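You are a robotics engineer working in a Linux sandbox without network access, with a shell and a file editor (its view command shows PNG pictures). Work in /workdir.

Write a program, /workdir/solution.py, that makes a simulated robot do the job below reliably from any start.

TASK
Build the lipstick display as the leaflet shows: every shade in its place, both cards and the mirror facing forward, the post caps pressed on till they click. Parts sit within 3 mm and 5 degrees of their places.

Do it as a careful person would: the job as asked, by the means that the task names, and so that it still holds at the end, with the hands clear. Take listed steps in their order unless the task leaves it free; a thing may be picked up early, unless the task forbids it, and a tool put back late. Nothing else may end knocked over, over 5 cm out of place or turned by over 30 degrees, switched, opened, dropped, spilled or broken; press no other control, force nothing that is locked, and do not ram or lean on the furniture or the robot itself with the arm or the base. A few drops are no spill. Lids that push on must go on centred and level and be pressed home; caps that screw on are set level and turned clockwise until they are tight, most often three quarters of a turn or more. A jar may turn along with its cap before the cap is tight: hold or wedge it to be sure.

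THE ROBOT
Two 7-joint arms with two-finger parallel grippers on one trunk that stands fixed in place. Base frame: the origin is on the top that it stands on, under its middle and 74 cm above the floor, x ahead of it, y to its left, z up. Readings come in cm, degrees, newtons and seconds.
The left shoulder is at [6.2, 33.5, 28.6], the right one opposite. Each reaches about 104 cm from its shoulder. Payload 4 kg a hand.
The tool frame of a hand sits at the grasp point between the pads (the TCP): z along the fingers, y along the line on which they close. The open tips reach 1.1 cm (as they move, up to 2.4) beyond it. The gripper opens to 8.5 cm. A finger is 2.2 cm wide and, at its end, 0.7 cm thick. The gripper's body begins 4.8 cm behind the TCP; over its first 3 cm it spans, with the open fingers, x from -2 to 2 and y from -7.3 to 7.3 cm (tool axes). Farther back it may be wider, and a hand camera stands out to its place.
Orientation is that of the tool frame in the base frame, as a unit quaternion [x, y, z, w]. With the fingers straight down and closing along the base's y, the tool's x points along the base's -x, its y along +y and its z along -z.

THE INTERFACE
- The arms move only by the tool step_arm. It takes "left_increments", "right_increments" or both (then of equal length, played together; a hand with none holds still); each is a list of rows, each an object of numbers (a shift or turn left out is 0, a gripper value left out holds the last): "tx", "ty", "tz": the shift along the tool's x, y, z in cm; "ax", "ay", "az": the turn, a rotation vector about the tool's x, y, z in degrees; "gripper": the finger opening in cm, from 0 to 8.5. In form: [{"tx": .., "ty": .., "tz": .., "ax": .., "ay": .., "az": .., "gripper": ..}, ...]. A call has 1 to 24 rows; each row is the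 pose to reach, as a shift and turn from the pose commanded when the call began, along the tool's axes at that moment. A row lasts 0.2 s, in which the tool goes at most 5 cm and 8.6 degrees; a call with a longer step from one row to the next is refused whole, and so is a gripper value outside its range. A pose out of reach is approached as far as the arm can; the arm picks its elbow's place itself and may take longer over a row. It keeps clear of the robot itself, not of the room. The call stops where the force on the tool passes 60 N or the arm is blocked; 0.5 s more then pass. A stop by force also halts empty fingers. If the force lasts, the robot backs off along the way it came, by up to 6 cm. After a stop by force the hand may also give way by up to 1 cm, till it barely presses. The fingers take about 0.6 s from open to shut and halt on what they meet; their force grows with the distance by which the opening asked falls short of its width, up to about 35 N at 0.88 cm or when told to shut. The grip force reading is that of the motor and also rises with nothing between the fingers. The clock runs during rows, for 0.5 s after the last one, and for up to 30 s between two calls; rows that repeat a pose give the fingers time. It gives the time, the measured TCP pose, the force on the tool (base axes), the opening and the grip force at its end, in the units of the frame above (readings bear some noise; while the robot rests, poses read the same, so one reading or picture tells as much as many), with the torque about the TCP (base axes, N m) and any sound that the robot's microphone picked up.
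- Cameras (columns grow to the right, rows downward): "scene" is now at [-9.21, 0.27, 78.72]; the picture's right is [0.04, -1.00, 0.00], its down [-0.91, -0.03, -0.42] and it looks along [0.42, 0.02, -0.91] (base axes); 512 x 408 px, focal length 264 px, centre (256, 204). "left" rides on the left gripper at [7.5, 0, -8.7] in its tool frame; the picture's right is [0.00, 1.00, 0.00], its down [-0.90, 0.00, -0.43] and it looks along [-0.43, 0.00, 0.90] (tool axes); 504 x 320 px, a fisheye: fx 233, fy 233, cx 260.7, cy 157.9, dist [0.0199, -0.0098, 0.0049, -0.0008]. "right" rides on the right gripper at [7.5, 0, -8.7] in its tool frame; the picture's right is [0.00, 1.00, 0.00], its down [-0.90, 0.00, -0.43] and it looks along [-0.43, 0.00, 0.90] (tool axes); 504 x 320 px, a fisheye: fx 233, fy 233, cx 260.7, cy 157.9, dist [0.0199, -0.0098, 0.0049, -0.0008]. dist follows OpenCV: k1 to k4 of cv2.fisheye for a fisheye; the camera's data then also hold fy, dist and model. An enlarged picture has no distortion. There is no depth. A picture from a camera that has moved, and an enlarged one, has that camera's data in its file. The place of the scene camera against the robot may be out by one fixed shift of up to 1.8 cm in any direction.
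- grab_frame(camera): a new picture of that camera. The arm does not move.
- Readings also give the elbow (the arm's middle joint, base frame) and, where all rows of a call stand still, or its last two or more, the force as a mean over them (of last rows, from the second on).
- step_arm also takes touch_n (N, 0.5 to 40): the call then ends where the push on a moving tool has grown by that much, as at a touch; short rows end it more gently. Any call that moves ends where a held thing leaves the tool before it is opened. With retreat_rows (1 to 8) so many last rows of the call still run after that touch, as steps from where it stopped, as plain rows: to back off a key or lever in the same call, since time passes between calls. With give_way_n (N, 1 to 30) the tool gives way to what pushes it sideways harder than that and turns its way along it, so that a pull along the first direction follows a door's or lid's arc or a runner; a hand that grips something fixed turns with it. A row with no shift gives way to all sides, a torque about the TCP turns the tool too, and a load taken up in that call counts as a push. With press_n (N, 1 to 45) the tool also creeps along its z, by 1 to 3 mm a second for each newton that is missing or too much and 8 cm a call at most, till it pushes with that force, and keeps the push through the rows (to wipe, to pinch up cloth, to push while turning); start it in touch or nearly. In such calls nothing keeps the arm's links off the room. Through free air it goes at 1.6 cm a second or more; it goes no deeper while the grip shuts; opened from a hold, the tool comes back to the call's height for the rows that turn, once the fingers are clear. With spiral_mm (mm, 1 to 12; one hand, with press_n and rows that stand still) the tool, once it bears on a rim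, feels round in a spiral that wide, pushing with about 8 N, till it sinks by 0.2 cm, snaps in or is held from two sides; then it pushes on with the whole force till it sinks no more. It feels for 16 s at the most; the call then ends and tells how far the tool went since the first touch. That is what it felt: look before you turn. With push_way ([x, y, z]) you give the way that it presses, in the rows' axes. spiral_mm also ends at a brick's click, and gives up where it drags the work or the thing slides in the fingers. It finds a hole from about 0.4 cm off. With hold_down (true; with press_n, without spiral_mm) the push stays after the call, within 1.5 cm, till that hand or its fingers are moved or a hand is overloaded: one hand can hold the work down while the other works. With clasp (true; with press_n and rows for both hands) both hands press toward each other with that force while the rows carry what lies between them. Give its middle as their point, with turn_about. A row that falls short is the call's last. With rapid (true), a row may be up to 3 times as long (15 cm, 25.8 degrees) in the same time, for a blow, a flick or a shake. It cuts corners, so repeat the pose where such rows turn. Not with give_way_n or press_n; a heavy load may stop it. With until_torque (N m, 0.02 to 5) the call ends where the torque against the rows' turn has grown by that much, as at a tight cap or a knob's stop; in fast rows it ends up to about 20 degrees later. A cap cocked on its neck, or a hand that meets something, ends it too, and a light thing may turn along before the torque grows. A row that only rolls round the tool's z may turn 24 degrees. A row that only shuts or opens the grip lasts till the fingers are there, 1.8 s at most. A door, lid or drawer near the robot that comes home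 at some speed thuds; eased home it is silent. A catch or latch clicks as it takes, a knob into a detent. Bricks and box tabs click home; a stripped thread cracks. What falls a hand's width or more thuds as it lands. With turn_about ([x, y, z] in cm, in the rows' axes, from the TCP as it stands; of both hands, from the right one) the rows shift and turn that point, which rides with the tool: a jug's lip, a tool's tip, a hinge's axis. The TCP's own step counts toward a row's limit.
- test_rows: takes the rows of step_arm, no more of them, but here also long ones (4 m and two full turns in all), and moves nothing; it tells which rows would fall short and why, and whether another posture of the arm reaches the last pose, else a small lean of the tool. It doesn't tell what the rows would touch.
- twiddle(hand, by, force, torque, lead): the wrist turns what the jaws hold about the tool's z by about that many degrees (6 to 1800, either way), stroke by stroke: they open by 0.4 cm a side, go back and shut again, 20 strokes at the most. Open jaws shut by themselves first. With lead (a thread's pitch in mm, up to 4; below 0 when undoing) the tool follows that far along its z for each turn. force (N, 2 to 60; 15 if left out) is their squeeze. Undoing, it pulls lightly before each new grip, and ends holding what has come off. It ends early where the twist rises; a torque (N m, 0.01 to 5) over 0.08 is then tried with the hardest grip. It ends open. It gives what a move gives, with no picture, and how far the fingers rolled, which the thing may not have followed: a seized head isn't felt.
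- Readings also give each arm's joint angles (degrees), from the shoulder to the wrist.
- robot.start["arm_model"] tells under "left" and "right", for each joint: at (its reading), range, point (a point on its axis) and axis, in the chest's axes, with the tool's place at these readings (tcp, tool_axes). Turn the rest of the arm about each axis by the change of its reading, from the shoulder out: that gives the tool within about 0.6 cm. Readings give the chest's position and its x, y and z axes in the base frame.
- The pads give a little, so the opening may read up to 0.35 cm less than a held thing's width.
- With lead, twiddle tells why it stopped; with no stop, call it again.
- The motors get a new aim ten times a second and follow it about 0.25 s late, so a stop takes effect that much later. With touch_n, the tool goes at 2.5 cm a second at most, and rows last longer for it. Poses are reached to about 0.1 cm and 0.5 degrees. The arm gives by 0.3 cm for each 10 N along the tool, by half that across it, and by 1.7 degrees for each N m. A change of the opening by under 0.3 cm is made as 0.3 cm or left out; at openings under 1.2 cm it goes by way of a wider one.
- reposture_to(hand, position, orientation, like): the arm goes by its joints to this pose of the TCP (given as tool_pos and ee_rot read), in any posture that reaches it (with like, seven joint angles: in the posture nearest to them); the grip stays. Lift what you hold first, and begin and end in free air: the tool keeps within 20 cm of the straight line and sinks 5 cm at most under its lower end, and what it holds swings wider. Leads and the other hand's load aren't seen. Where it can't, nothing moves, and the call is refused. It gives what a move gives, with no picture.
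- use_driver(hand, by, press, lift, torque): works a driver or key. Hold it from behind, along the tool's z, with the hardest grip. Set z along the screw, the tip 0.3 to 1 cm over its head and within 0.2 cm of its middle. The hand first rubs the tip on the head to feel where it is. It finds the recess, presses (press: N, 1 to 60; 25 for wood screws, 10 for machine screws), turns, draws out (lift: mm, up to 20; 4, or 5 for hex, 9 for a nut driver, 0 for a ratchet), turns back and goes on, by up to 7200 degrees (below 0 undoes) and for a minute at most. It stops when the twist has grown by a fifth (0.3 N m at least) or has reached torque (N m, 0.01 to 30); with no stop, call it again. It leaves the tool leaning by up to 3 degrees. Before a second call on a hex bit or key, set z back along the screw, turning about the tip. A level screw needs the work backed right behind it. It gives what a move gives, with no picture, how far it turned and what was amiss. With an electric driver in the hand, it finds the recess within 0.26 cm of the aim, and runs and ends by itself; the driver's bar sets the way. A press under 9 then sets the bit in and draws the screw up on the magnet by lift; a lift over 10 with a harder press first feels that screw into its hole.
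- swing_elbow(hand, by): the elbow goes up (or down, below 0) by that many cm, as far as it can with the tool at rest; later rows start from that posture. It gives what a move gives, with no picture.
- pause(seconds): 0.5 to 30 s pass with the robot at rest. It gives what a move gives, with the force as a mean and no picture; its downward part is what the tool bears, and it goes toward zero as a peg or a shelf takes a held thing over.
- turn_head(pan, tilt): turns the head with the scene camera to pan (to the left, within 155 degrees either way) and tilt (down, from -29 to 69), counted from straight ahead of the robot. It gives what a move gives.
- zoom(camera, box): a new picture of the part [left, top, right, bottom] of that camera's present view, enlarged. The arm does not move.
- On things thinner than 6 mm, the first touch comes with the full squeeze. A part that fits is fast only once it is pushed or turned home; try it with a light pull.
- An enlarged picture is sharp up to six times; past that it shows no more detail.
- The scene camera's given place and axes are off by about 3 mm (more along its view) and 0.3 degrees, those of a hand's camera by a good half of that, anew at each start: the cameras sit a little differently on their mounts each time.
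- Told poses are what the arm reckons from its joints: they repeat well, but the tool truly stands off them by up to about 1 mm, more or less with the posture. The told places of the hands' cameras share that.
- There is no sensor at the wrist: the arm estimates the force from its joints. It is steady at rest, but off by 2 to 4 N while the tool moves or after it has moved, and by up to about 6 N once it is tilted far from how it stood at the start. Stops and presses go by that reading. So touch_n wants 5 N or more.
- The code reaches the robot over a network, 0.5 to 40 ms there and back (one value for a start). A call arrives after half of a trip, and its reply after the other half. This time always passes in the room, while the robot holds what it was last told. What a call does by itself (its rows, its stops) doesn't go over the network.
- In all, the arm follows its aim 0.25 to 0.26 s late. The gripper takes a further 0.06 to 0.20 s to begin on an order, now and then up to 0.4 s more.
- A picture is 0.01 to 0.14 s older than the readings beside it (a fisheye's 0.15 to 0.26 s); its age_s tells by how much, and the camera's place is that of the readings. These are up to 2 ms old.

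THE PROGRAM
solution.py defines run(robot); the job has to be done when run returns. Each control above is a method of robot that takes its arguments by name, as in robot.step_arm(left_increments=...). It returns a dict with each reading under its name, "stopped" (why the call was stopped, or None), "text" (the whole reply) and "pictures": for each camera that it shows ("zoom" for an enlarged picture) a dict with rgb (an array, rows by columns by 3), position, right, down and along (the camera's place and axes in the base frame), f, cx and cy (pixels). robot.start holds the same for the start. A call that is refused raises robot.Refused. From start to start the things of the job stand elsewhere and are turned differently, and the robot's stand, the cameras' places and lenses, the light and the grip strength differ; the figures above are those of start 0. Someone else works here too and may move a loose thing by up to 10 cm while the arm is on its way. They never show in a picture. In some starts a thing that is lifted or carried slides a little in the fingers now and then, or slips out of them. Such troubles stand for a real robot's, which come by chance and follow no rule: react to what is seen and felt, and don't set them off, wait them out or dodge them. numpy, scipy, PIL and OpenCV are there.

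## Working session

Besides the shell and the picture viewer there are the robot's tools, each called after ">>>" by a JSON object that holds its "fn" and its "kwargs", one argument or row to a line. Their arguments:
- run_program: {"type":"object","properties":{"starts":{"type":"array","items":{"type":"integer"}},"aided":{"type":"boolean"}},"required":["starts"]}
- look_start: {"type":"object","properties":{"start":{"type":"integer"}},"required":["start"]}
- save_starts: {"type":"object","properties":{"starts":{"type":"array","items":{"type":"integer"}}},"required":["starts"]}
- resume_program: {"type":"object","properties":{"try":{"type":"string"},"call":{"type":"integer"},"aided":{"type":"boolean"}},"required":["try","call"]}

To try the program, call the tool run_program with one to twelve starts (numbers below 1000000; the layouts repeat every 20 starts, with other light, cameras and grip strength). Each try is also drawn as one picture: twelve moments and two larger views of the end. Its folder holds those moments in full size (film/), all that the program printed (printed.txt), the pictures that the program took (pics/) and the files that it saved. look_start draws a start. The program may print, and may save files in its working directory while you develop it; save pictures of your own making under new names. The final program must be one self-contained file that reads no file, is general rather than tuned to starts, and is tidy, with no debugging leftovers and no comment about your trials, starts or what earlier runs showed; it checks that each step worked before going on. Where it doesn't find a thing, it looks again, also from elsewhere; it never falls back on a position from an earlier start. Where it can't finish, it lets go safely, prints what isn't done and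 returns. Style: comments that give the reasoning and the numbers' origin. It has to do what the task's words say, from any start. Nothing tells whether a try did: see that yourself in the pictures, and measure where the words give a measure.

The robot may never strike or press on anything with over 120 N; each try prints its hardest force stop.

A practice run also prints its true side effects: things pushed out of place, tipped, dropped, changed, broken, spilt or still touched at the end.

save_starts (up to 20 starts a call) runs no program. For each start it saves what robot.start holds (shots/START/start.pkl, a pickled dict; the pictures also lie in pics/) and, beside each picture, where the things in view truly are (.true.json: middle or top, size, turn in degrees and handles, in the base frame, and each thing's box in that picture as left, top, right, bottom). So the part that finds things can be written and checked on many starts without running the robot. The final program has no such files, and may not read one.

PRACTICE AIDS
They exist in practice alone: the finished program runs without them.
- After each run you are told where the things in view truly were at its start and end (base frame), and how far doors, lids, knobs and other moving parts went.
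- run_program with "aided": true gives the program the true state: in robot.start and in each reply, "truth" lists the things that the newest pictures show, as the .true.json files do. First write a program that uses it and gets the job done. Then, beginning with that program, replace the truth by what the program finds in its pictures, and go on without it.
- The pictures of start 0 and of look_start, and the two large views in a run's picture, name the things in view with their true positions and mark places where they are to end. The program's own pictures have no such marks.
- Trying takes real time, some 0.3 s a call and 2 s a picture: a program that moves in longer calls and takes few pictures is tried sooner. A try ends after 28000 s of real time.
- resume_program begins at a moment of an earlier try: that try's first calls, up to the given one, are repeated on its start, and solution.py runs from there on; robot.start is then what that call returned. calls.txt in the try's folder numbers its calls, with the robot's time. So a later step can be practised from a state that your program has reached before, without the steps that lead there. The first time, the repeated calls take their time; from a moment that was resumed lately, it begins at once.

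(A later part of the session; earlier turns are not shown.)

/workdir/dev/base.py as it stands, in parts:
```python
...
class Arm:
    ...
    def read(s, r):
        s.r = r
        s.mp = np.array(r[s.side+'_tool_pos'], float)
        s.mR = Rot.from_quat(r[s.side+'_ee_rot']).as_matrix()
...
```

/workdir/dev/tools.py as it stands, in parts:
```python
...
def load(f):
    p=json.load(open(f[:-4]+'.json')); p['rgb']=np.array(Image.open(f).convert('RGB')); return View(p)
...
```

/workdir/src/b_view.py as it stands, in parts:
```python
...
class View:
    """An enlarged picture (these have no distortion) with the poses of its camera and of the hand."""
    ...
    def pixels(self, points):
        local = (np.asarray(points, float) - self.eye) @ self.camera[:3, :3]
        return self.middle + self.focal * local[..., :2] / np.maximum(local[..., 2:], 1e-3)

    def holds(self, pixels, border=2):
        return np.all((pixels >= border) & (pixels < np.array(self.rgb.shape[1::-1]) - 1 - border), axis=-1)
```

```bash
cd /workdir && cat dev/collect.py dev/tools.py dev/mont.py dev/base.py dev/cal1.py
```

```text
import pickle
def swing(arm, place, yaw, pitch=0.0):
    S=arm.shoulder; P=arm.pose
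    az=lambda p: np.degrees(np.arctan2(p[1]-S[1],p[0]-S[0]))
    q7=arm.reading('joint angles')[6]*(1 if arm.side=='left' else -1)
    rel0=180-q7; y0=yaw_of(P); rel0+=wrap(y0-az(P[:3,3])-rel0)
    dy=(yaw-az(place))%360+az(place)-rel0-az(P[:3,3])
    n=int(abs(dy)//100)+1
    way=[shift(*(P[:3,3]+(np.array(place)-P[:3,3])*(i+1)/n))@fingers_down(y0+dy*(i+1)/n,pitch) for i in range(n)]
    r=arm.follow(way)
    if r['stopped']: print('STOP',r['stopped'])
class Spy:
    def __init__(s,r): s._r=r; s.truth=[]
    def __getattr__(s,k):
        a=getattr(s._r,k)
        if k!='zoom': return a
        def f(**kw):
            r=a(**kw); s.truth.append(r.get('truth')); return r
        return f
def pack(v): 
    d=dict(v.__dict__); d['rgb']=v.rgb.astype('uint8'); return d
def run(robot):
    robot=Spy(robot)
    L=Arm(robot,'left'); R=Arm(robot,'right')
    for A in (L,R): A.follow([shift(z=36-A.pose[2,3])@A.pose])
    swing(L,[36,30,36],90); R.follow([shift(36,-40,36)@fingers_down(0)]); swing(R,[32,-50,36],270)
    out=[]
    for A,yaw,ys in ((L,90,(-4,12,28,44,60)),(R,270,(-52,-36,-20,-4))):
        for y in ys:
            swing(A,[28,y,36],yaw); A.note(robot.swing_elbow(hand=A.side,by=10)); A.rest()
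            t=robot.grab_frame(camera=A.side).get('truth')
            for box in ((80,2,272,192),(249,2,441,192)):
                out.append((A.side,pack(A.zoom(*box)),t))
    # the leaflet's top view, to see whether its print differs
    pickle.dump(out,open('survey.pkl','wb'))
import json,glob,sys,os
sys.path.insert(0,os.path.dirname(__file__))
from base import *
from mont import mont
def load(f):
    p=json.load(open(f[:-4]+'.json')); p['rgb']=np.array(Image.open(f).convert('RGB')); return View(p)
def pic(run,n):
    return load(glob.glob(f'/workdir/runs/{run:03d}_*/pics/{n:03d}_*.png')[0])
def rect(v,x0,x1,y0,y1,z,res):
    xs=x1-(np.arange(int(round((x1-x0)/res)))+.5)*res; ys=y1-(np.arange(int(round((y1-y0)/res)))+.5)*res
    X,Y=np.meshgrid(xs,ys,indexing='ij')
    return v.sample(np.stack([X,Y,np.full_like(X,z)],-1))
def grid(im,x1,y1,res,step=1):
    im=im.copy()
    for x in np.arange(np.floor(x1),x1-im.shape[0]*res,-step):
        r=int((x1-x)/res); im[r:r+1,::6]=(0,255,255); cv2.putText(im,f'{x:g}',(2,r-2),0,.35,(255,255,0))
    for y in np.arange(np.floor(y1),y1-im.shape[1]*res,-step):
        c=int((y1-y)/res); im[::6,c:c+1]=(0,255,255); cv2.putText(im,f'{y:g}',(c+2,10),0,.35,(255,255,0))
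    return im
def bright(im,g=1.0,gam=0.7): return (np.clip(im/255.*g,0,1)**gam*255).astype('uint8')
def save(im,f): Image.fromarray(im).save('/workdir/tmp/'+f)
def tri(views,uvs):
    A=np.zeros((3,3));b=np.zeros(3)
    for v,u in zip(views,uvs):
        d=v.ray(np.array(u,float));P=np.eye(3)-np.outer(d,d);A+=P;b+=P@v.pos
    return np.linalg.solve(A,b)
import sys
from PIL import Image, ImageDraw
def mont(files,out,cols=3,scale=1.0):
    ims=[Image.open(f).convert('RGB') if isinstance(f,str) else Image.fromarray(f) for f in files]
    ims=[i.resize((int(i.width*scale),int(i.height*scale)),Image.LANCZOS) for i in ims]
    w=max(i.width for i in ims);h=max(i.height for i in ims)
    cols=min(cols,len(ims))
    W=Image.new('RGB',(w*cols,h*((len(ims)+cols-1)//cols)))
    for j,im in enumerate(ims):
        W.paste(im,((j%cols)*w,(j//cols)*h))
        if isinstance(files[j],str): ImageDraw.Draw(W).text(((j%cols)*w+2,(j//cols)*h+2),files[j].split('/')[-1][:-4],fill=(255,255,0))
    W.save(out)
if __name__=='__main__':
    mont(sys.argv[4:],sys.argv[1],int(sys.argv[2]),float(sys.argv[3]))
import numpy as np, pickle
from scipy.spatial.transform import Rotation as Rot
from PIL import Image
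import cv2
VERB=False

def down(yaw=0.0, pitch=0.0):
    # fingers down, yaw about base z; pitch>0 swings the fingers forward (+x at yaw 0)
    R0 = np.diag([-1.0, 1.0, -1.0])
    return Rot.from_euler('z', yaw, degrees=True).as_matrix() @ Rot.from_euler('y', -pitch, degrees=True).as_matrix() @ R0

class Arm:
    def __init__(s, robot, side):
        s.robot, s.side = robot, side
        s.read(robot.start); s.p, s.R = s.mp.copy(), s.mR.copy()
    def read(s, r):
        s.r = r
        s.mp = np.array(r[s.side+'_tool_pos'], float)
        s.mR = Rot.from_quat(r[s.side+'_ee_rot']).as_matrix()
    def move(s, p=None, R=None, grip=None, step=4.5, astep=8.0, **kw):
        p = s.p if p is None else np.array(p, float); R = s.R if R is None else R
        while True:
            d = s.R.T @ (p - s.p); rv = Rot.from_matrix(s.R.T @ R).as_rotvec(degrees=True)
            n = max(1, int(np.ceil(max(np.linalg.norm(d)/step, np.linalg.norm(rv)/astep))))
            m = min(n, 24); rows = []
            for i in range(1, m+1):
                row = dict(zip(('tx','ty','tz','ax','ay','az'), map(float, np.r_[d, rv]*i/n)))
                if grip is not None: row['gripper'] = grip
                rows.append(row)
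            r = s.robot.step_arm(**{s.side+'_increments': rows}, **kw)
            s.read(r)
            s.p = s.p + s.R @ d*m/n; s.R = s.R @ Rot.from_rotvec(rv*m/n, degrees=True).as_matrix()
            if r['stopped']:
                print('STOP', r['stopped']); s.p, s.R = s.mp.copy(), s.mR.copy(); return r
            if m == n: return r

class View:
    def __init__(s, p):
        s.rgb = p.get('rgb'); s.pos = np.array(p['position'], float)
        M = np.array([p['right'], p['down'], p['along']], float)
        U,_,Vt = np.linalg.svd(M); s.M = U@Vt
        s.f, s.cx, s.cy = p['f'], p['cx'], p['cy']
        s.k = np.array(p['dist']) if p.get('model') == 'fisheye' else None
    def project(s, P):
        c = (np.asarray(P, float) - s.pos) @ s.M.T
        if s.k is None:
            return np.stack([s.cx + s.f*c[...,0]/c[...,2], s.cy + s.f*c[...,1]/c[...,2]], -1)
        r = np.hypot(c[...,0], c[...,1]) + 1e-9; t = np.arctan2(r, c[...,2]); t2 = t*t
        d = t*(1 + t2*(s.k[0] + t2*(s.k[1] + t2*(s.k[2] + t2*s.k[3]))))
        return np.stack([s.cx + s.f*d*c[...,0]/r, s.cy + s.f*d*c[...,1]/r], -1)
    def ray(s, uv):
        uv = np.asarray(uv, float); x = (uv[...,0]-s.cx)/s.f; y = (uv[...,1]-s.cy)/s.f
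        if s.k is None: c = np.stack([x, y, np.ones_like(x)], -1)
        else:
            d = np.hypot(x, y)+1e-9; t = d.copy()
            for _ in range(8):
                t2 = t*t; t = d/(1 + t2*(s.k[0] + t2*(s.k[1] + t2*(s.k[2] + t2*s.k[3]))))
            c = np.stack([np.sin(t)*x/d, np.sin(t)*y/d, np.cos(t)], -1)
        c = c @ s.M
        return c/np.linalg.norm(c, axis=-1, keepdims=True)
    def hit(s, uv, z):
        d = s.ray(uv); return s.pos + d*((z - s.pos[2])/d[...,2])[...,None]
    def sample(s, P):
        uv = s.project(P).astype(np.float32) - 0.5
        return cv2.remap(s.rgb, uv[...,0], uv[...,1], cv2.INTER_CUBIC)

def zoom_at(robot, side, p, half):
    v = View(robot.grab_frame(camera=side)['pictures'][side]) if not isinstance(p, tuple) else p[0]
    if isinstance(p, tuple): p = p[1]
    u = v.project(np.array(p, float)); h = half/np.linalg.norm(np.array(p)-v.pos)*v.f
    box = [int(max(0,u[0]-h)), int(max(0,u[1]-h)), int(min(504,u[0]+h)), int(min(320,u[1]+h))]
    try:
        return robot.zoom(camera=side, box=box)['pictures']['zoom']
    except robot.Refused as e:
        print('refused', box, e)

def cyl_move(A, p, yaw, pitch=0.0, grip=None):
    """move with the turn kept inside joint 7's range"""
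    base = np.array([6.0, 33.0 if A.side=='left' else -33.0])
    def state(p, R):
        az = np.degrees(np.arctan2(*(p[:2]-base)[::-1]))
        y = np.degrees(np.arctan2(-R[0,1], R[1,1]))
        return az, y
    az0, y0 = state(A.p, A.R); az1 = np.degrees(np.arctan2(p[1]-base[1], p[0]-base[0]))
    q7 = A.r[A.side+'_joint angles'][6] * (1 if A.side=='left' else -1)
    rel0 = 180 - q7; rel0 += ((y0-az0) - rel0 + 180) % 360 - 180
    rel1 = (yaw-az1) % 360
    dy = (rel1+az1) - (rel0+az0)
    n = max(1, int(np.ceil(abs(dy)/150))); p0 = A.p.copy()
    for i in range(1, n+1):
        r = A.move(p0 + (np.array(p)-p0)*i/n, down(y0+dy*i/n, pitch), grip=grip)
    if VERB: print(A.side, np.round(p,1), yaw, pitch, 'q', r[A.side+'_joint angles'], 'elb', r[A.side+'_elbow'], 'err', np.round(A.mp-A.p,2), np.round(Rot.from_matrix(A.R.T@A.mR).as_rotvec(degrees=True),2))
    return r
from tools import *
from scipy.optimize import least_squares
from scipy.ndimage import map_coordinates, gaussian_filter
log=pickle.load(open('/workdir/runs/005_start0/calib.pkl','rb'))
def find(v,F,P,N3,rng):
    u=v.project(P); n=v.project(P+0.02*N3)-u
    T3=np.cross(N3,[0,0,1.]); t=v.project(P+0.02*T3)-u; t/=np.linalg.norm(t,axis=1,keepdims=True)
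    nn=np.stack([-t[:,1],t[:,0]],1); nn*=np.sign((nn*n).sum(1))[:,None]
    s=np.arange(-rng,rng+.01,.25)
    q=u[:,None]+nn[:,None]*s[None,:,None]-.5
    pr=map_coordinates(F,[q[...,1],q[...,0]],order=1,mode='nearest')
    g=-(pr[:,4:]-pr[:,:-4]); s=s[2:-2]
    k=np.clip(g.argmax(1),1,len(s)-2); i=np.arange(len(k))
    a,b,c=g[i,k-1],g[i,k],g[i,k+1]
    off=s[k]+.25*np.clip(.5*(a-c)/(a-2*b+c-1e-9),-1,1)
    ok=(u>3).all(1)&(u<500).all(1)&(b>2)
    return u+nn*off[:,None],nn,ok
ang=np.linspace(0,2*np.pi,24,endpoint=False)
D=np.tile(np.stack([np.cos(ang),np.sin(ang),0*ang],1),(6,1)); idx=np.repeat(np.arange(6)-2.5,24)
def model(b,sp=3.6,ro=1.5,ri=1.18):
    C=np.stack([0*idx,idx*sp,0*idx],1)
    P=np.r_[C+D*ro,C+D*ri]; Rz=Rot.from_euler('z',b[3],degrees=True).as_matrix()
    return P@Rz.T+b[:3], np.r_[D,-D]@Rz.T
def corr(v,c):
    w=View.__new__(View); w.__dict__=dict(v.__dict__)
    w.pos=v.pos+c[:3]@v.M; w.M=Rot.from_rotvec(c[3:6],degrees=True).as_matrix()@v.M
    return w
for side in ('left','right'):
    vs=[View(z) for s,r,z in log if s==side]
    rs=[r for s,r,z in log if s==side]
    Fs=[gaussian_filter(v.rgb[...,0].astype(float)-v.rgb[...,1],1.0) for v in vs]
    obs=[]
    for v,F,r in zip(vs,Fs,rs):
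        b=np.array([28.8,-1,2.45,0]) 
        # coarse
        best=None
        for dx in np.arange(-.6,.61,.05):
            for dy in np.arange(-.6,.61,.05):
                P,N=model(b+[dx,dy,0,0],ro=1.34); u=v.project(P[:144])-.5
                sc=map_coordinates(F,[u[:,1],u[:,0]],order=1).mean()
                if best is None or sc>best[0]: best=(sc,dx,dy)
        b=b+[best[1],best[2],0,0]
        for rng in (4,3,2.5):
            P,N=model(b); m,nn,ok=find(v,F,P,N,rng)
            f=lambda b:((v.project(model(b)[0])-m)*nn).sum(1)[ok]
            b=least_squares(f,b,loss='soft_l1',f_scale=.3).x
        Rt=Rot.from_quat(r[side+'_ee_rot']).as_matrix()
        print(side,np.round(b,3),ok.sum(),np.round(np.median(abs(f(b))),2),'cam in tool',np.round(Rt.T@(v.pos-r[side+'_tool_pos']),2),np.round(v.M@Rt,3)[2],round(v.f))
        obs.append((m,nn,ok))
    def F(x):
        P=model(x[:4],*x[10:13])[0]
        return np.concatenate([((corr(v,x[4:10]).project(P)-m)*nn).sum(1)[ok] for v,(m,nn,ok) in zip(vs,obs)])
    x=least_squares(F,np.r_[28.8,-1,2.45,0,np.zeros(6),3.6,1.5,1.18],loss='soft_l1',f_scale=.5).x
    print('joint',np.round(x,3))
    for v,(m,nn,ok) in zip(vs,obs):
        w=corr(v,x[4:10]); f=lambda b:((w.project(model(b,*x[10:13])[0])-m)*nn).sum(1)[ok]
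        print('   ',np.round(least_squares(f,x[:4],loss='soft_l1',f_scale=.3).x-x[:4],3))
```

```bash
cd /workdir && ls runs/004_start0/pics runs/006_start0/pics runs/005_start0/pics | head -150; python3 -c "
import pickle
d=pickle.load(open('runs/009_start0/survey.pkl','rb'))
import json
seen={}
for s,v,t in d:
    for o in t or []:
        seen[o['name']]=o
for k,o in seen.items(): print(json.dumps(o))
"
```

```text
runs/004_start0/pics:
000_left.json
000_left.png
000_right.json
000_right.png
000_scene.json
000_scene.png
004_right.json
004_right.png
005_zoom.json
005_zoom.png
006_zoom.json
006_zoom.png
007_zoom.json
007_zoom.png
009_right.json
009_right.png
010_zoom.json
010_zoom.png
011_zoom.json
011_zoom.png
017_left.json
017_left.png
018_zoom.json
018_zoom.png
019_zoom.json
019_zoom.png
021_left.json
021_left.png
022_zoom.json
022_zoom.png
023_zoom.json
023_zoom.png
025_left.json
025_left.png
026_zoom.json
026_zoom.png
027_zoom.json
027_zoom.png
033_left.json
033_left.png
034_zoom.json
034_zoom.png
036_left.json
036_left.png
037_zoom.json
037_zoom.png
038_zoom.json
038_zoom.png

runs/005_start0/pics:
000_left.json
000_left.png
000_right.json
000_right.png
000_scene.json
000_scene.png
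003_left.json
003_left.png
004_zoom.json
004_zoom.png
007_left.json
007_left.png
008_zoom.json
008_zoom.png
012_left.json
012_left.png
013_zoom.json
013_zoom.png
016_left.json
016_left.png
017_zoom.json
017_zoom.png
021_left.json
021_left.png
022_zoom.json
022_zoom.png
025_left.json
025_left.png
026_zoom.json
026_zoom.png
030_left.json
030_left.png
031_zoom.json
031_zoom.png
036_left.json
036_left.png
037_zoom.json
037_zoom.png
041_left.json
041_left.png
042_zoom.json
042_zoom.png
054_right.json
054_right.png
055_zoom.json
055_zoom.png
058_right.json
058_right.png
059_zoom.json
059_zoom.png
063_right.json
063_right.png
064_zoom.json
064_zoom.png
067_right.json
067_right.png
068_zoom.json
068_zoom.png
072_right.json
072_right.png
073_zoom.json
073_zoom.png
076_right.json
076_right.png
077_zoom.json
077_zoom.png
081_right.json
081_right.png
082_zoom.json
082_zoom.png
088_right.json
088_right.png
089_zoom.json
089_zoom.png
092_right.json
092_right.png
093_zoom.json
093_zoom.png
098_zoom.json
098_zoom.png
102_zoom.json
102_zoom.png
105_zoom.json
105_zoom.png

runs/006_start0/pics:
000_left.json
000_left.png
000_right.json
000_right.png
000_scene.json
000_scene.png
014_left.json
014_left.png
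015_zoom.json
015_zoom.png
019_left.json
019_left.png
020_zoom.json
{"name": "grooved post", "centre": [42.0, 34.0, 8.9], "size": [2.4, 2.0, 16.8], "yaw": -90.0, "tilt": 0, "foot_top_z": [0.5, 17.3]}
{"name": "header card", "centre": [46.3, 31.5, 4.0], "size": [21.7, 0.3, 7.0], "yaw": -90.0, "tilt": 0, "foot_top_z": [0.5, 7.5]}
{"name": "shade strip", "centre": [37.7, 31.5, 2.4], "size": [21.6, 0.3, 3.8], "yaw": -90.0, "tilt": 0, "foot_top_z": [0.5, 4.3]}
{"name": "round mirror", "centre": [42.0, 24.5, 6.6], "size": [6.0, 0.8, 12.2], "yaw": -90.0, "tilt": 0, "foot_top_z": [0.5, 12.7]}
{"name": "gloss riser", "centre": [26.3, 33.0, 2.2], "size": [17.0, 4.0, 4.4], "yaw": -62.0, "tilt": 0, "foot_top_z": [0.0, 4.4]}
{"name": "wand pot", "centre": [20.1, 47.5, 3.4], "size": [3.6, 3.6, 6.8], "yaw": -1.0, "tilt": 0, "foot_top_z": [0.0, 6.8]}
{"name": "red tester lipstick", "centre": [8.1, -17.9, 3.6], "size": [2.1, 2.1, 7.2], "yaw": -90.0, "tilt": 0, "foot_top_z": [0.0, 7.2]}
{"name": "orange tester lipstick", "centre": [23.0, -48.4, 3.6], "size": [2.1, 2.1, 7.2], "yaw": -11.0, "tilt": 0, "foot_top_z": [0.0, 7.2]}
{"name": "pink tester lipstick", "centre": [7.7, -13.1, 3.6], "size": [2.1, 2.1, 7.2], "yaw": 119.0, "tilt": 0, "foot_top_z": [0.0, 7.2]}
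{"name": "purple tester lipstick", "centre": [27.7, -35.3, 3.6], "size": [2.1, 2.1, 7.2], "yaw": 53.0, "tilt": 0, "foot_top_z": [0.0, 7.2]}
{"name": "beige tester lipstick", "centre": [20.1, -11.9, 3.6], "size": [2.1, 2.1, 7.2], "yaw": -122.0, "tilt": 0, "foot_top_z": [0.0, 7.2]}
{"name": "brown tester lipstick", "centre": [22.9, -41.2, 3.6], "size": [2.1, 2.1, 7.2], "yaw": -136.0, "tilt": 0, "foot_top_z": [0.0, 7.2]}
{"name": "pink tester gloss", "centre": [36.9, -38.8, 3.9], "size": [1.9, 1.9, 7.8], "yaw": -94.0, "tilt": 0, "foot_top_z": [0.0, 7.8]}
{"name": "orange tester gloss", "centre": [41.7, -37.3, 3.9], "size": [1.9, 1.9, 7.8], "yaw": -79.0, "tilt": 0, "foot_top_z": [0.0, 7.8]}
{"name": "red tester gloss", "centre": [36.6, -23.8, 3.9], "size": [1.9, 1.9, 7.8], "yaw": -63.0, "tilt": 0, "foot_top_z": [0.0, 7.8]}
```

View /workdir/start0/pics/000_scene.png

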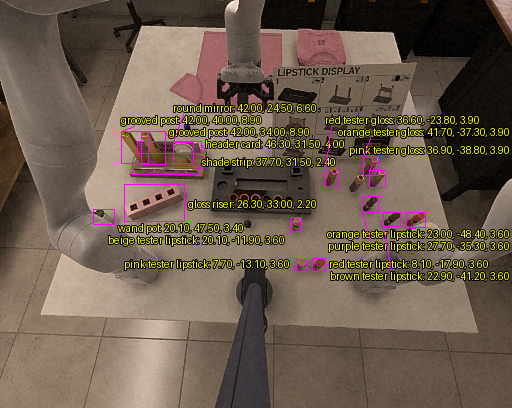

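```bash
cd /workdir && cat > dev/sv.py <<'EOF'
import pickle,glob,sys,os,json
import numpy as np, cv2
from PIL import Image
ROOT='/workdir'
def lib():
    g={}
    for f in sorted(glob.glob(ROOT+'/src/*.py')):
        exec(compile(open(f).read(),f,'exec'),g)
    return g
G=lib(); globals().update({k:v for k,v in G.items() if not k.startswith('__')})
def unpack(d):
    v=View.__new__(View); v.__dict__=dict(d); v.rgb=v.rgb.astype('float32'); return v
def survey(n):
    f=glob.glob(f'{ROOT}/runs/0{"09" if n<10 else "10"}_start{n}/survey.pkl')[0]
    d=pickle.load(open(f,'rb')); T=[]
    for s,v,t in d:
        for o in t or []:
            if not any(o['name']==p['name'] and np.hypot(*np.subtract(o['centre'],p['centre'])[:2])<.5 for p in T): T.append(o)
    return [(s,unpack(v)) for s,v,t in d],T
def u8(im): return np.clip(im,0,255).astype('uint8')
def save(im,f): Image.fromarray(u8(im)).save(ROOT+'/tmp/'+f)
def tile(ims,cols,scale=1):
    ims=[cv2.resize(u8(i),None,fx=scale,fy=scale,interpolation=cv2.INTER_AREA if scale<1 else cv2.INTER_CUBIC) for i in ims]
    h=max(i.shape[0] for i in ims); w=max(i.shape[1] for i in ims); cols=min(cols,len(ims))
    W=np.zeros((h*((len(ims)+cols-1)//cols),w*cols,3),'uint8')
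    for j,i in enumerate(ims):
        if i.ndim==2: i=np.dstack([i]*3)
        W[(j//cols)*h:(j//cols)*h+i.shape[0],(j%cols)*w:(j%cols)*w+i.shape[1]]=i
    return W
EOF
cd dev && python3 -c "
from sv import *
V,T=survey(4)
save(tile([v.rgb for s,v in V],6,.6),'a.png')
for n in range(20):
    V,T=survey(n); print(n,len(T),sorted(set(o['name'] for o in T if 'tester' not in o['name'])))
"
```

```text
0 16 ['gloss riser', 'grooved post', 'header card', 'round mirror', 'shade strip', 'wand pot']
1 16 ['gloss riser', 'grooved post', 'header card', 'round mirror', 'shade strip', 'wand pot']
2 16 ['gloss riser', 'grooved post', 'header card', 'round mirror', 'shade strip', 'wand pot']
3 16 ['gloss riser', 'grooved post', 'header card', 'round mirror', 'shade strip', 'wand pot']
4 16 ['gloss riser', 'grooved post', 'header card', 'round mirror', 'shade strip', 'wand pot']
5 16 ['gloss riser', 'grooved post', 'header card', 'round mirror', 'shade strip', 'wand pot']
6 17 ['gloss riser', 'grooved post', 'header card', 'round mirror', 'shade strip', 'wand pot']
7 16 ['gloss riser', 'grooved post', 'header card', 'round mirror', 'shade strip', 'wand pot']
8 17 ['gloss riser', 'grooved post', 'header card', 'round mirror', 'shade strip', 'wand pot']
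9 16 ['gloss riser', 'grooved post', 'header card', 'round mirror', 'shade strip', 'wand pot']
10 17 ['gloss riser', 'grooved post', 'header card', 'round mirror', 'shade strip', 'wand pot']
11 16 ['gloss riser', 'grooved post', 'header card', 'round mirror', 'shade strip', 'wand pot']
12 16 ['gloss riser', 'grooved post', 'header card', 'round mirror', 'shade strip', 'wand pot']
13 16 ['gloss riser', 'grooved post', 'header card', 'round mirror', 'shade strip', 'wand pot']
14 16 ['gloss riser', 'grooved post', 'header card', 'round mirror', 'shade strip', 'wand pot']
15 16 ['gloss riser', 'grooved post', 'header card', 'round mirror', 'shade strip', 'wand pot']
16 16 ['gloss riser', 'grooved post', 'header card', 'round mirror', 'shade strip', 'wand pot']
17 16 ['gloss riser', 'grooved post', 'header card', 'round mirror', 'shade strip', 'wand pot']
18 16 ['gloss riser', 'grooved post', 'header card', 'round mirror', 'shade strip', 'wand pot']
19 16 ['gloss riser', 'grooved post', 'header card', 'round mirror', 'shade strip', 'wand pot']
```

View /workdir/tmp/a.png

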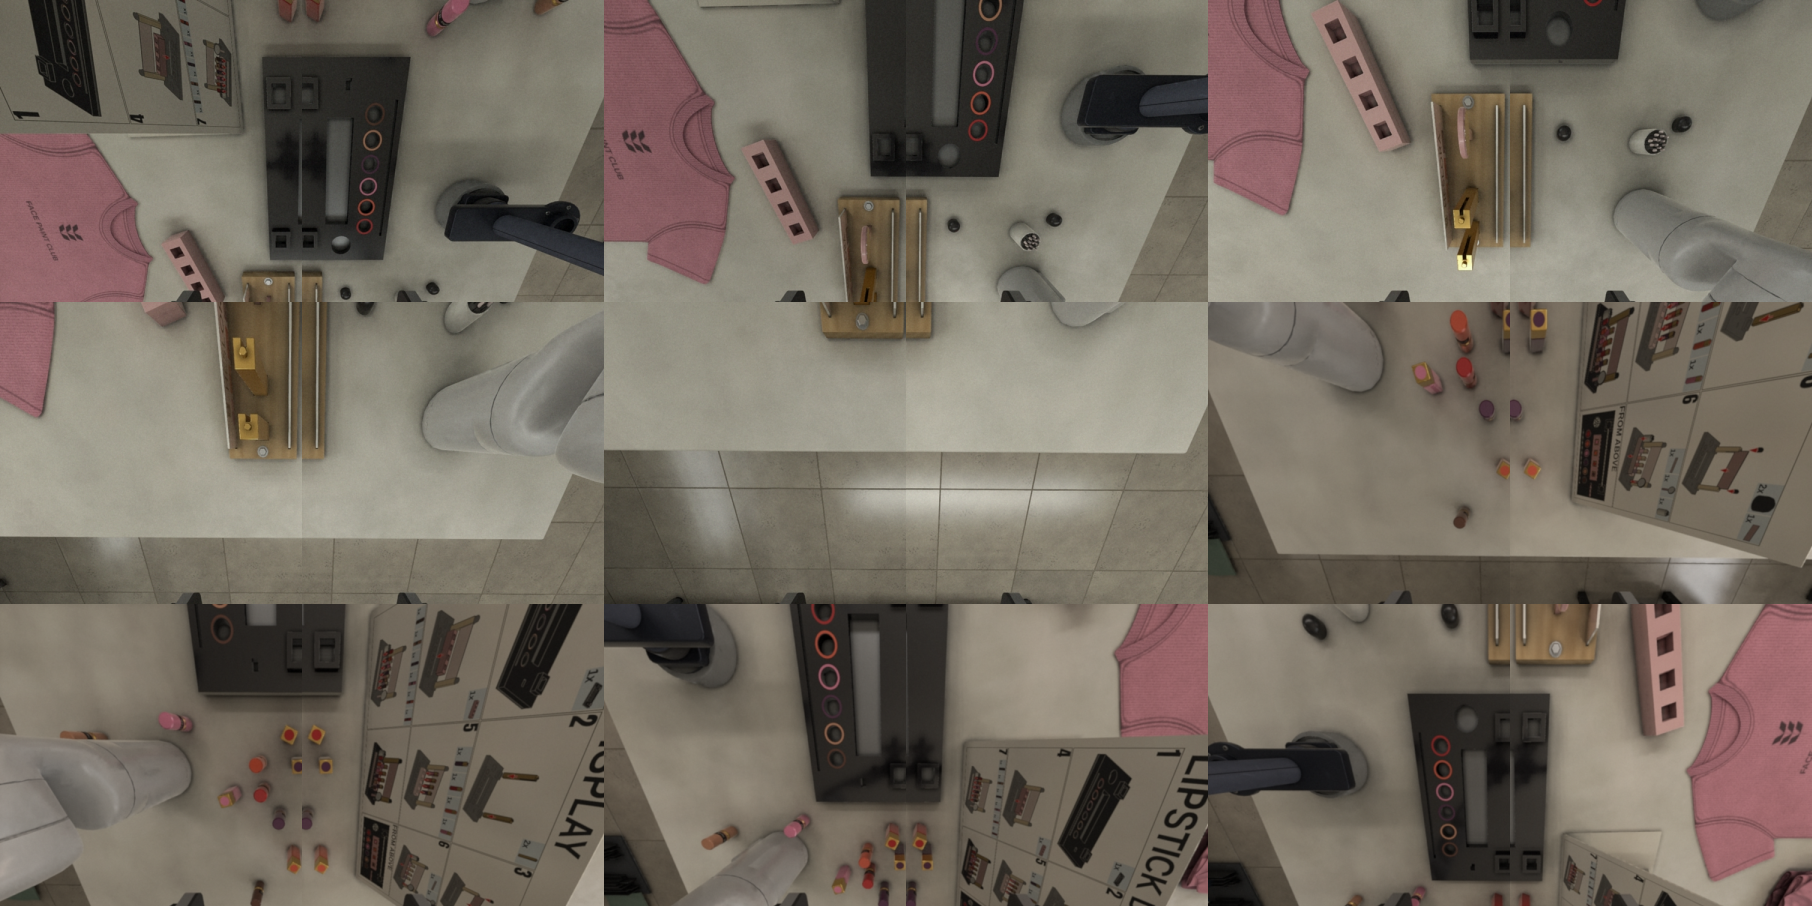

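```bash
cd /workdir && python3 dev/mont.py tmp/a.png 4 0.85 runs/004_start0/pics/{005,006,007,010,011,018,019,022,023,026,027,034}_zoom.png; ls runs/006_start0/pics/*zoom.png | wc -l;  python3 dev/mont.py tmp/b.png 4 0.85 runs/006_start0/pics/*zoom.png
```

```text
16
```

View /workdir/tmp/a.png

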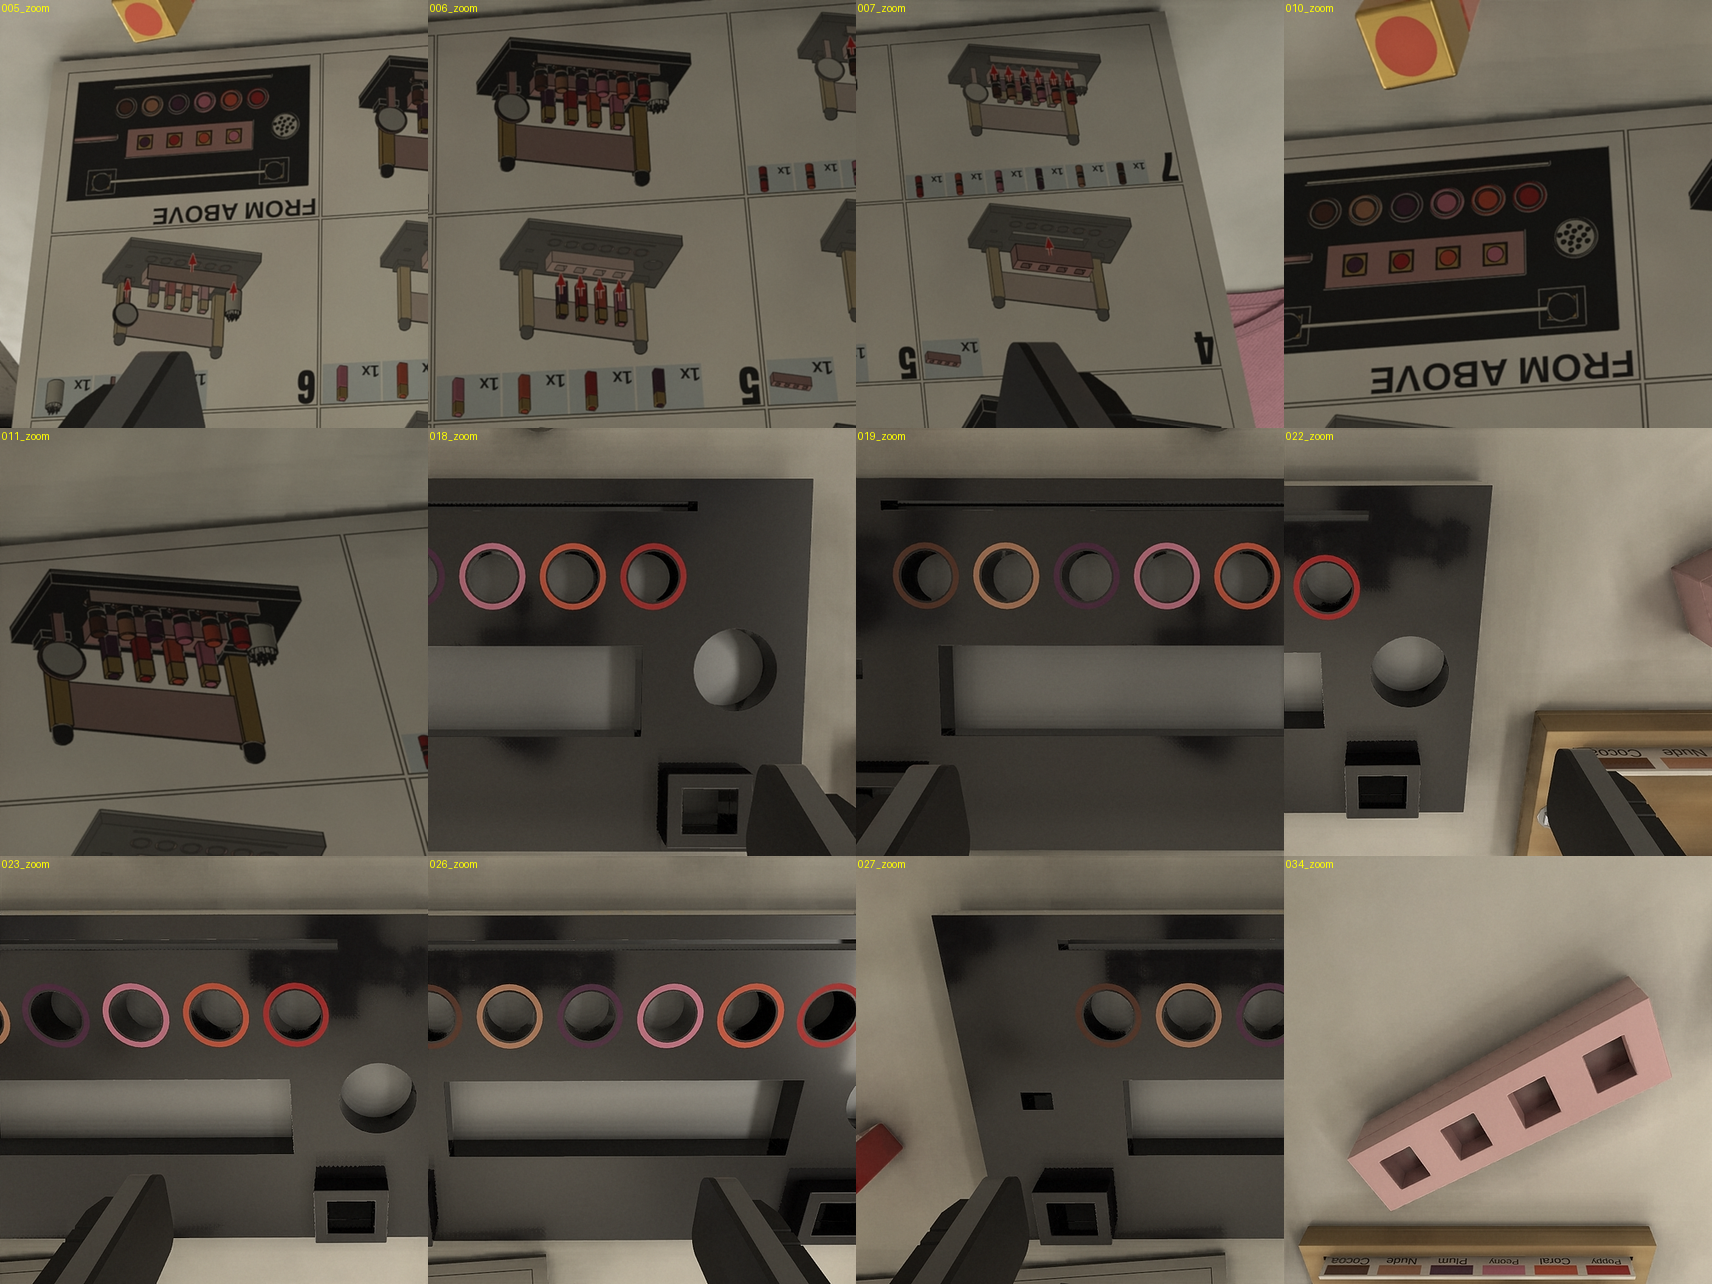

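View /workdir/tmp/b.png

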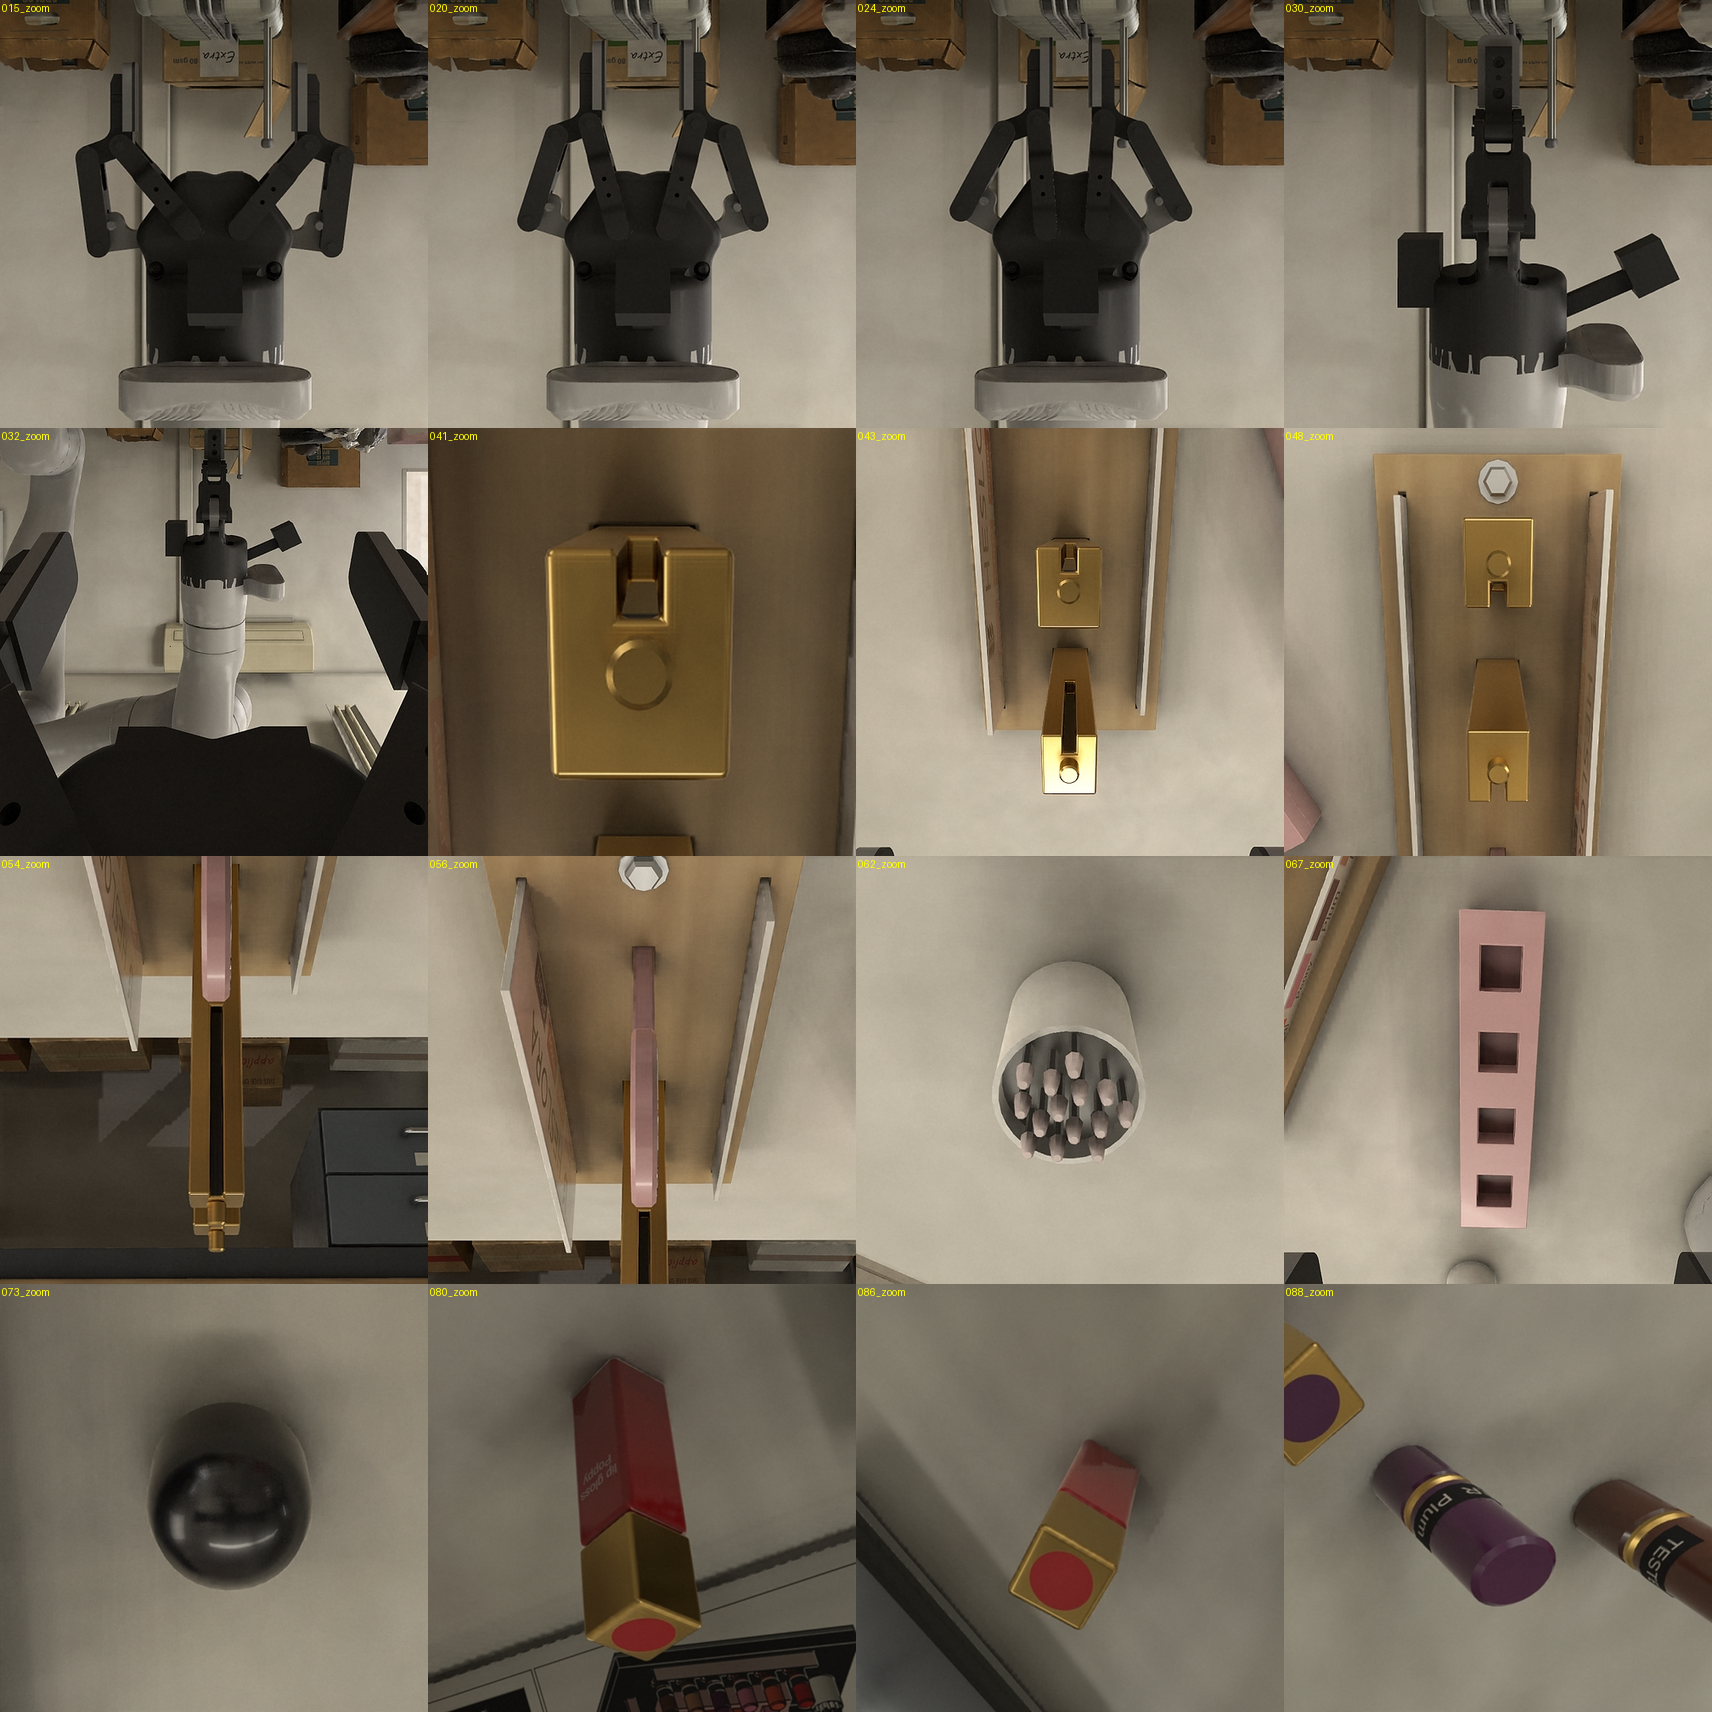

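```bash
cd /workdir/dev && cat > col1.py <<'EOF'
from sv import *
def samp(v,P):
    u=v.pixels(P).astype('float32')
    return cv2.remap(v.rgb,u[None,:,0],u[None,:,1],cv2.INTER_LINEAR)[0], v.holds(u).all()
def table_of(v):
    small=v.rgb[::6,::6].reshape(-1,3); 
    l=np.log(small+4); c=np.c_[l[:,0]-l[:,1],l[:,2]-l[:,1]]
    ok=(abs(c[:,0])<.25)&(c[:,1]>-.35)&(c[:,1]<.2)
    s=small[ok]; g=s[:,1]; s=s[(g>np.percentile(g,50))&(g<np.percentile(g,90))]
    return np.median(s,0)
crops={}
for n in range(20):
    V,T=survey(n)
    print(n,[tuple(int(a) for a in table_of(V[i][1])) for i in (0,3,4,11,12,17)])
    for o in T:
        if 'tester' not in o['name']: continue
        c=np.array(o['centre']); best=None
        for s,v in V:
            u=v.pixels([c+[0,0,2]])
            if not v.holds(u,36).all(): continue
            d=np.hypot(*(v.eye-c)[:2])
            if best is None or abs(d-12)<best[0]: best=(abs(d-12),v,u[0])
        if best:
            _,v,u=best; u=u.astype(int)
            crops.setdefault(o['name'],{})[n]=v.rgb[u[1]-36:u[1]+36,u[0]-36:u[0]+36]/table_of(v)*190
ims=[]
for k,d in crops.items():
    ims+=[d.get(n,np.zeros((72,72,3))) for n in range(20)]
save(tile(ims,20,1.25),'a.png')
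EOF
python3 col1.py
```

```text
0 [(132, 122, 105), (148, 139, 120), (169, 159, 141), (134, 129, 114), (131, 126, 113), (140, 135, 121)]
1 [(177, 167, 151), (141, 134, 121), (146, 137, 126), (111, 104, 92), (136, 130, 118), (150, 144, 130)]
2 [(137, 131, 119), (131, 125, 112), (142, 136, 124), (101, 96, 87), (114, 111, 103), (138, 133, 124)]
3 [(130, 124, 110), (144, 139, 125), (174, 168, 153), (131, 119, 102), (146, 136, 117), (166, 154, 135)]
4 [(114, 109, 96), (129, 126, 112), (159, 156, 141), (120, 110, 95), (132, 124, 110), (162, 151, 134)]
5 [(120, 112, 94), (137, 129, 110), (162, 154, 132), (132, 136, 116), (130, 133, 115), (130, 131, 111)]
6 [(135, 130, 117), (120, 116, 104), (160, 154, 141), (83, 79, 70), (95, 93, 84), (111, 108, 98)]
7 [(127, 120, 106), (134, 127, 113), (158, 152, 138), (137, 126, 110), (151, 142, 125), (164, 154, 137)]
8 [(129, 120, 107), (121, 113, 101), (149, 139, 127), (113, 110, 98), (135, 133, 122), (135, 132, 121)]
9 [(159, 157, 139), (129, 124, 109), (146, 143, 128), (106, 99, 85), (133, 126, 112), (153, 146, 128)]
10 [(129, 122, 109), (122, 116, 103), (138, 132, 120), (129, 120, 105), (136, 130, 116), (162, 155, 138)]
11 [(122, 116, 104), (131, 126, 115), (157, 151, 140), (123, 120, 109), (142, 139, 127), (140, 137, 124)]
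12 [(145, 139, 125), (136, 130, 115), (175, 166, 151), (137, 129, 116), (146, 141, 129), (152, 147, 135)]
13 [(124, 115, 100), (141, 131, 115), (159, 150, 135), (114, 106, 95), (132, 125, 114), (132, 125, 112)]
14 [(142, 138, 125), (141, 138, 125), (161, 157, 145), (122, 119, 107), (139, 139, 127), (136, 135, 124)]
15 [(144, 134, 119), (137, 131, 114), (168, 161, 144), (102, 96, 84), (150, 144, 130), (148, 142, 128)]
16 [(135, 129, 115), (136, 127, 112), (171, 162, 146), (113, 108, 97), (142, 138, 128), (136, 132, 121)]
17 [(141, 138, 124), (161, 160, 144), (176, 174, 160), (155, 143, 124), (139, 132, 117), (158, 150, 133)]
18 [(123, 122, 108), (130, 130, 115), (142, 141, 128), (135, 126, 109), (138, 131, 115), (150, 142, 125)]
19 [(102, 99, 87), (119, 118, 104), (146, 146, 132), (123, 112, 100), (134, 125, 113), (158, 147, 132)]
```

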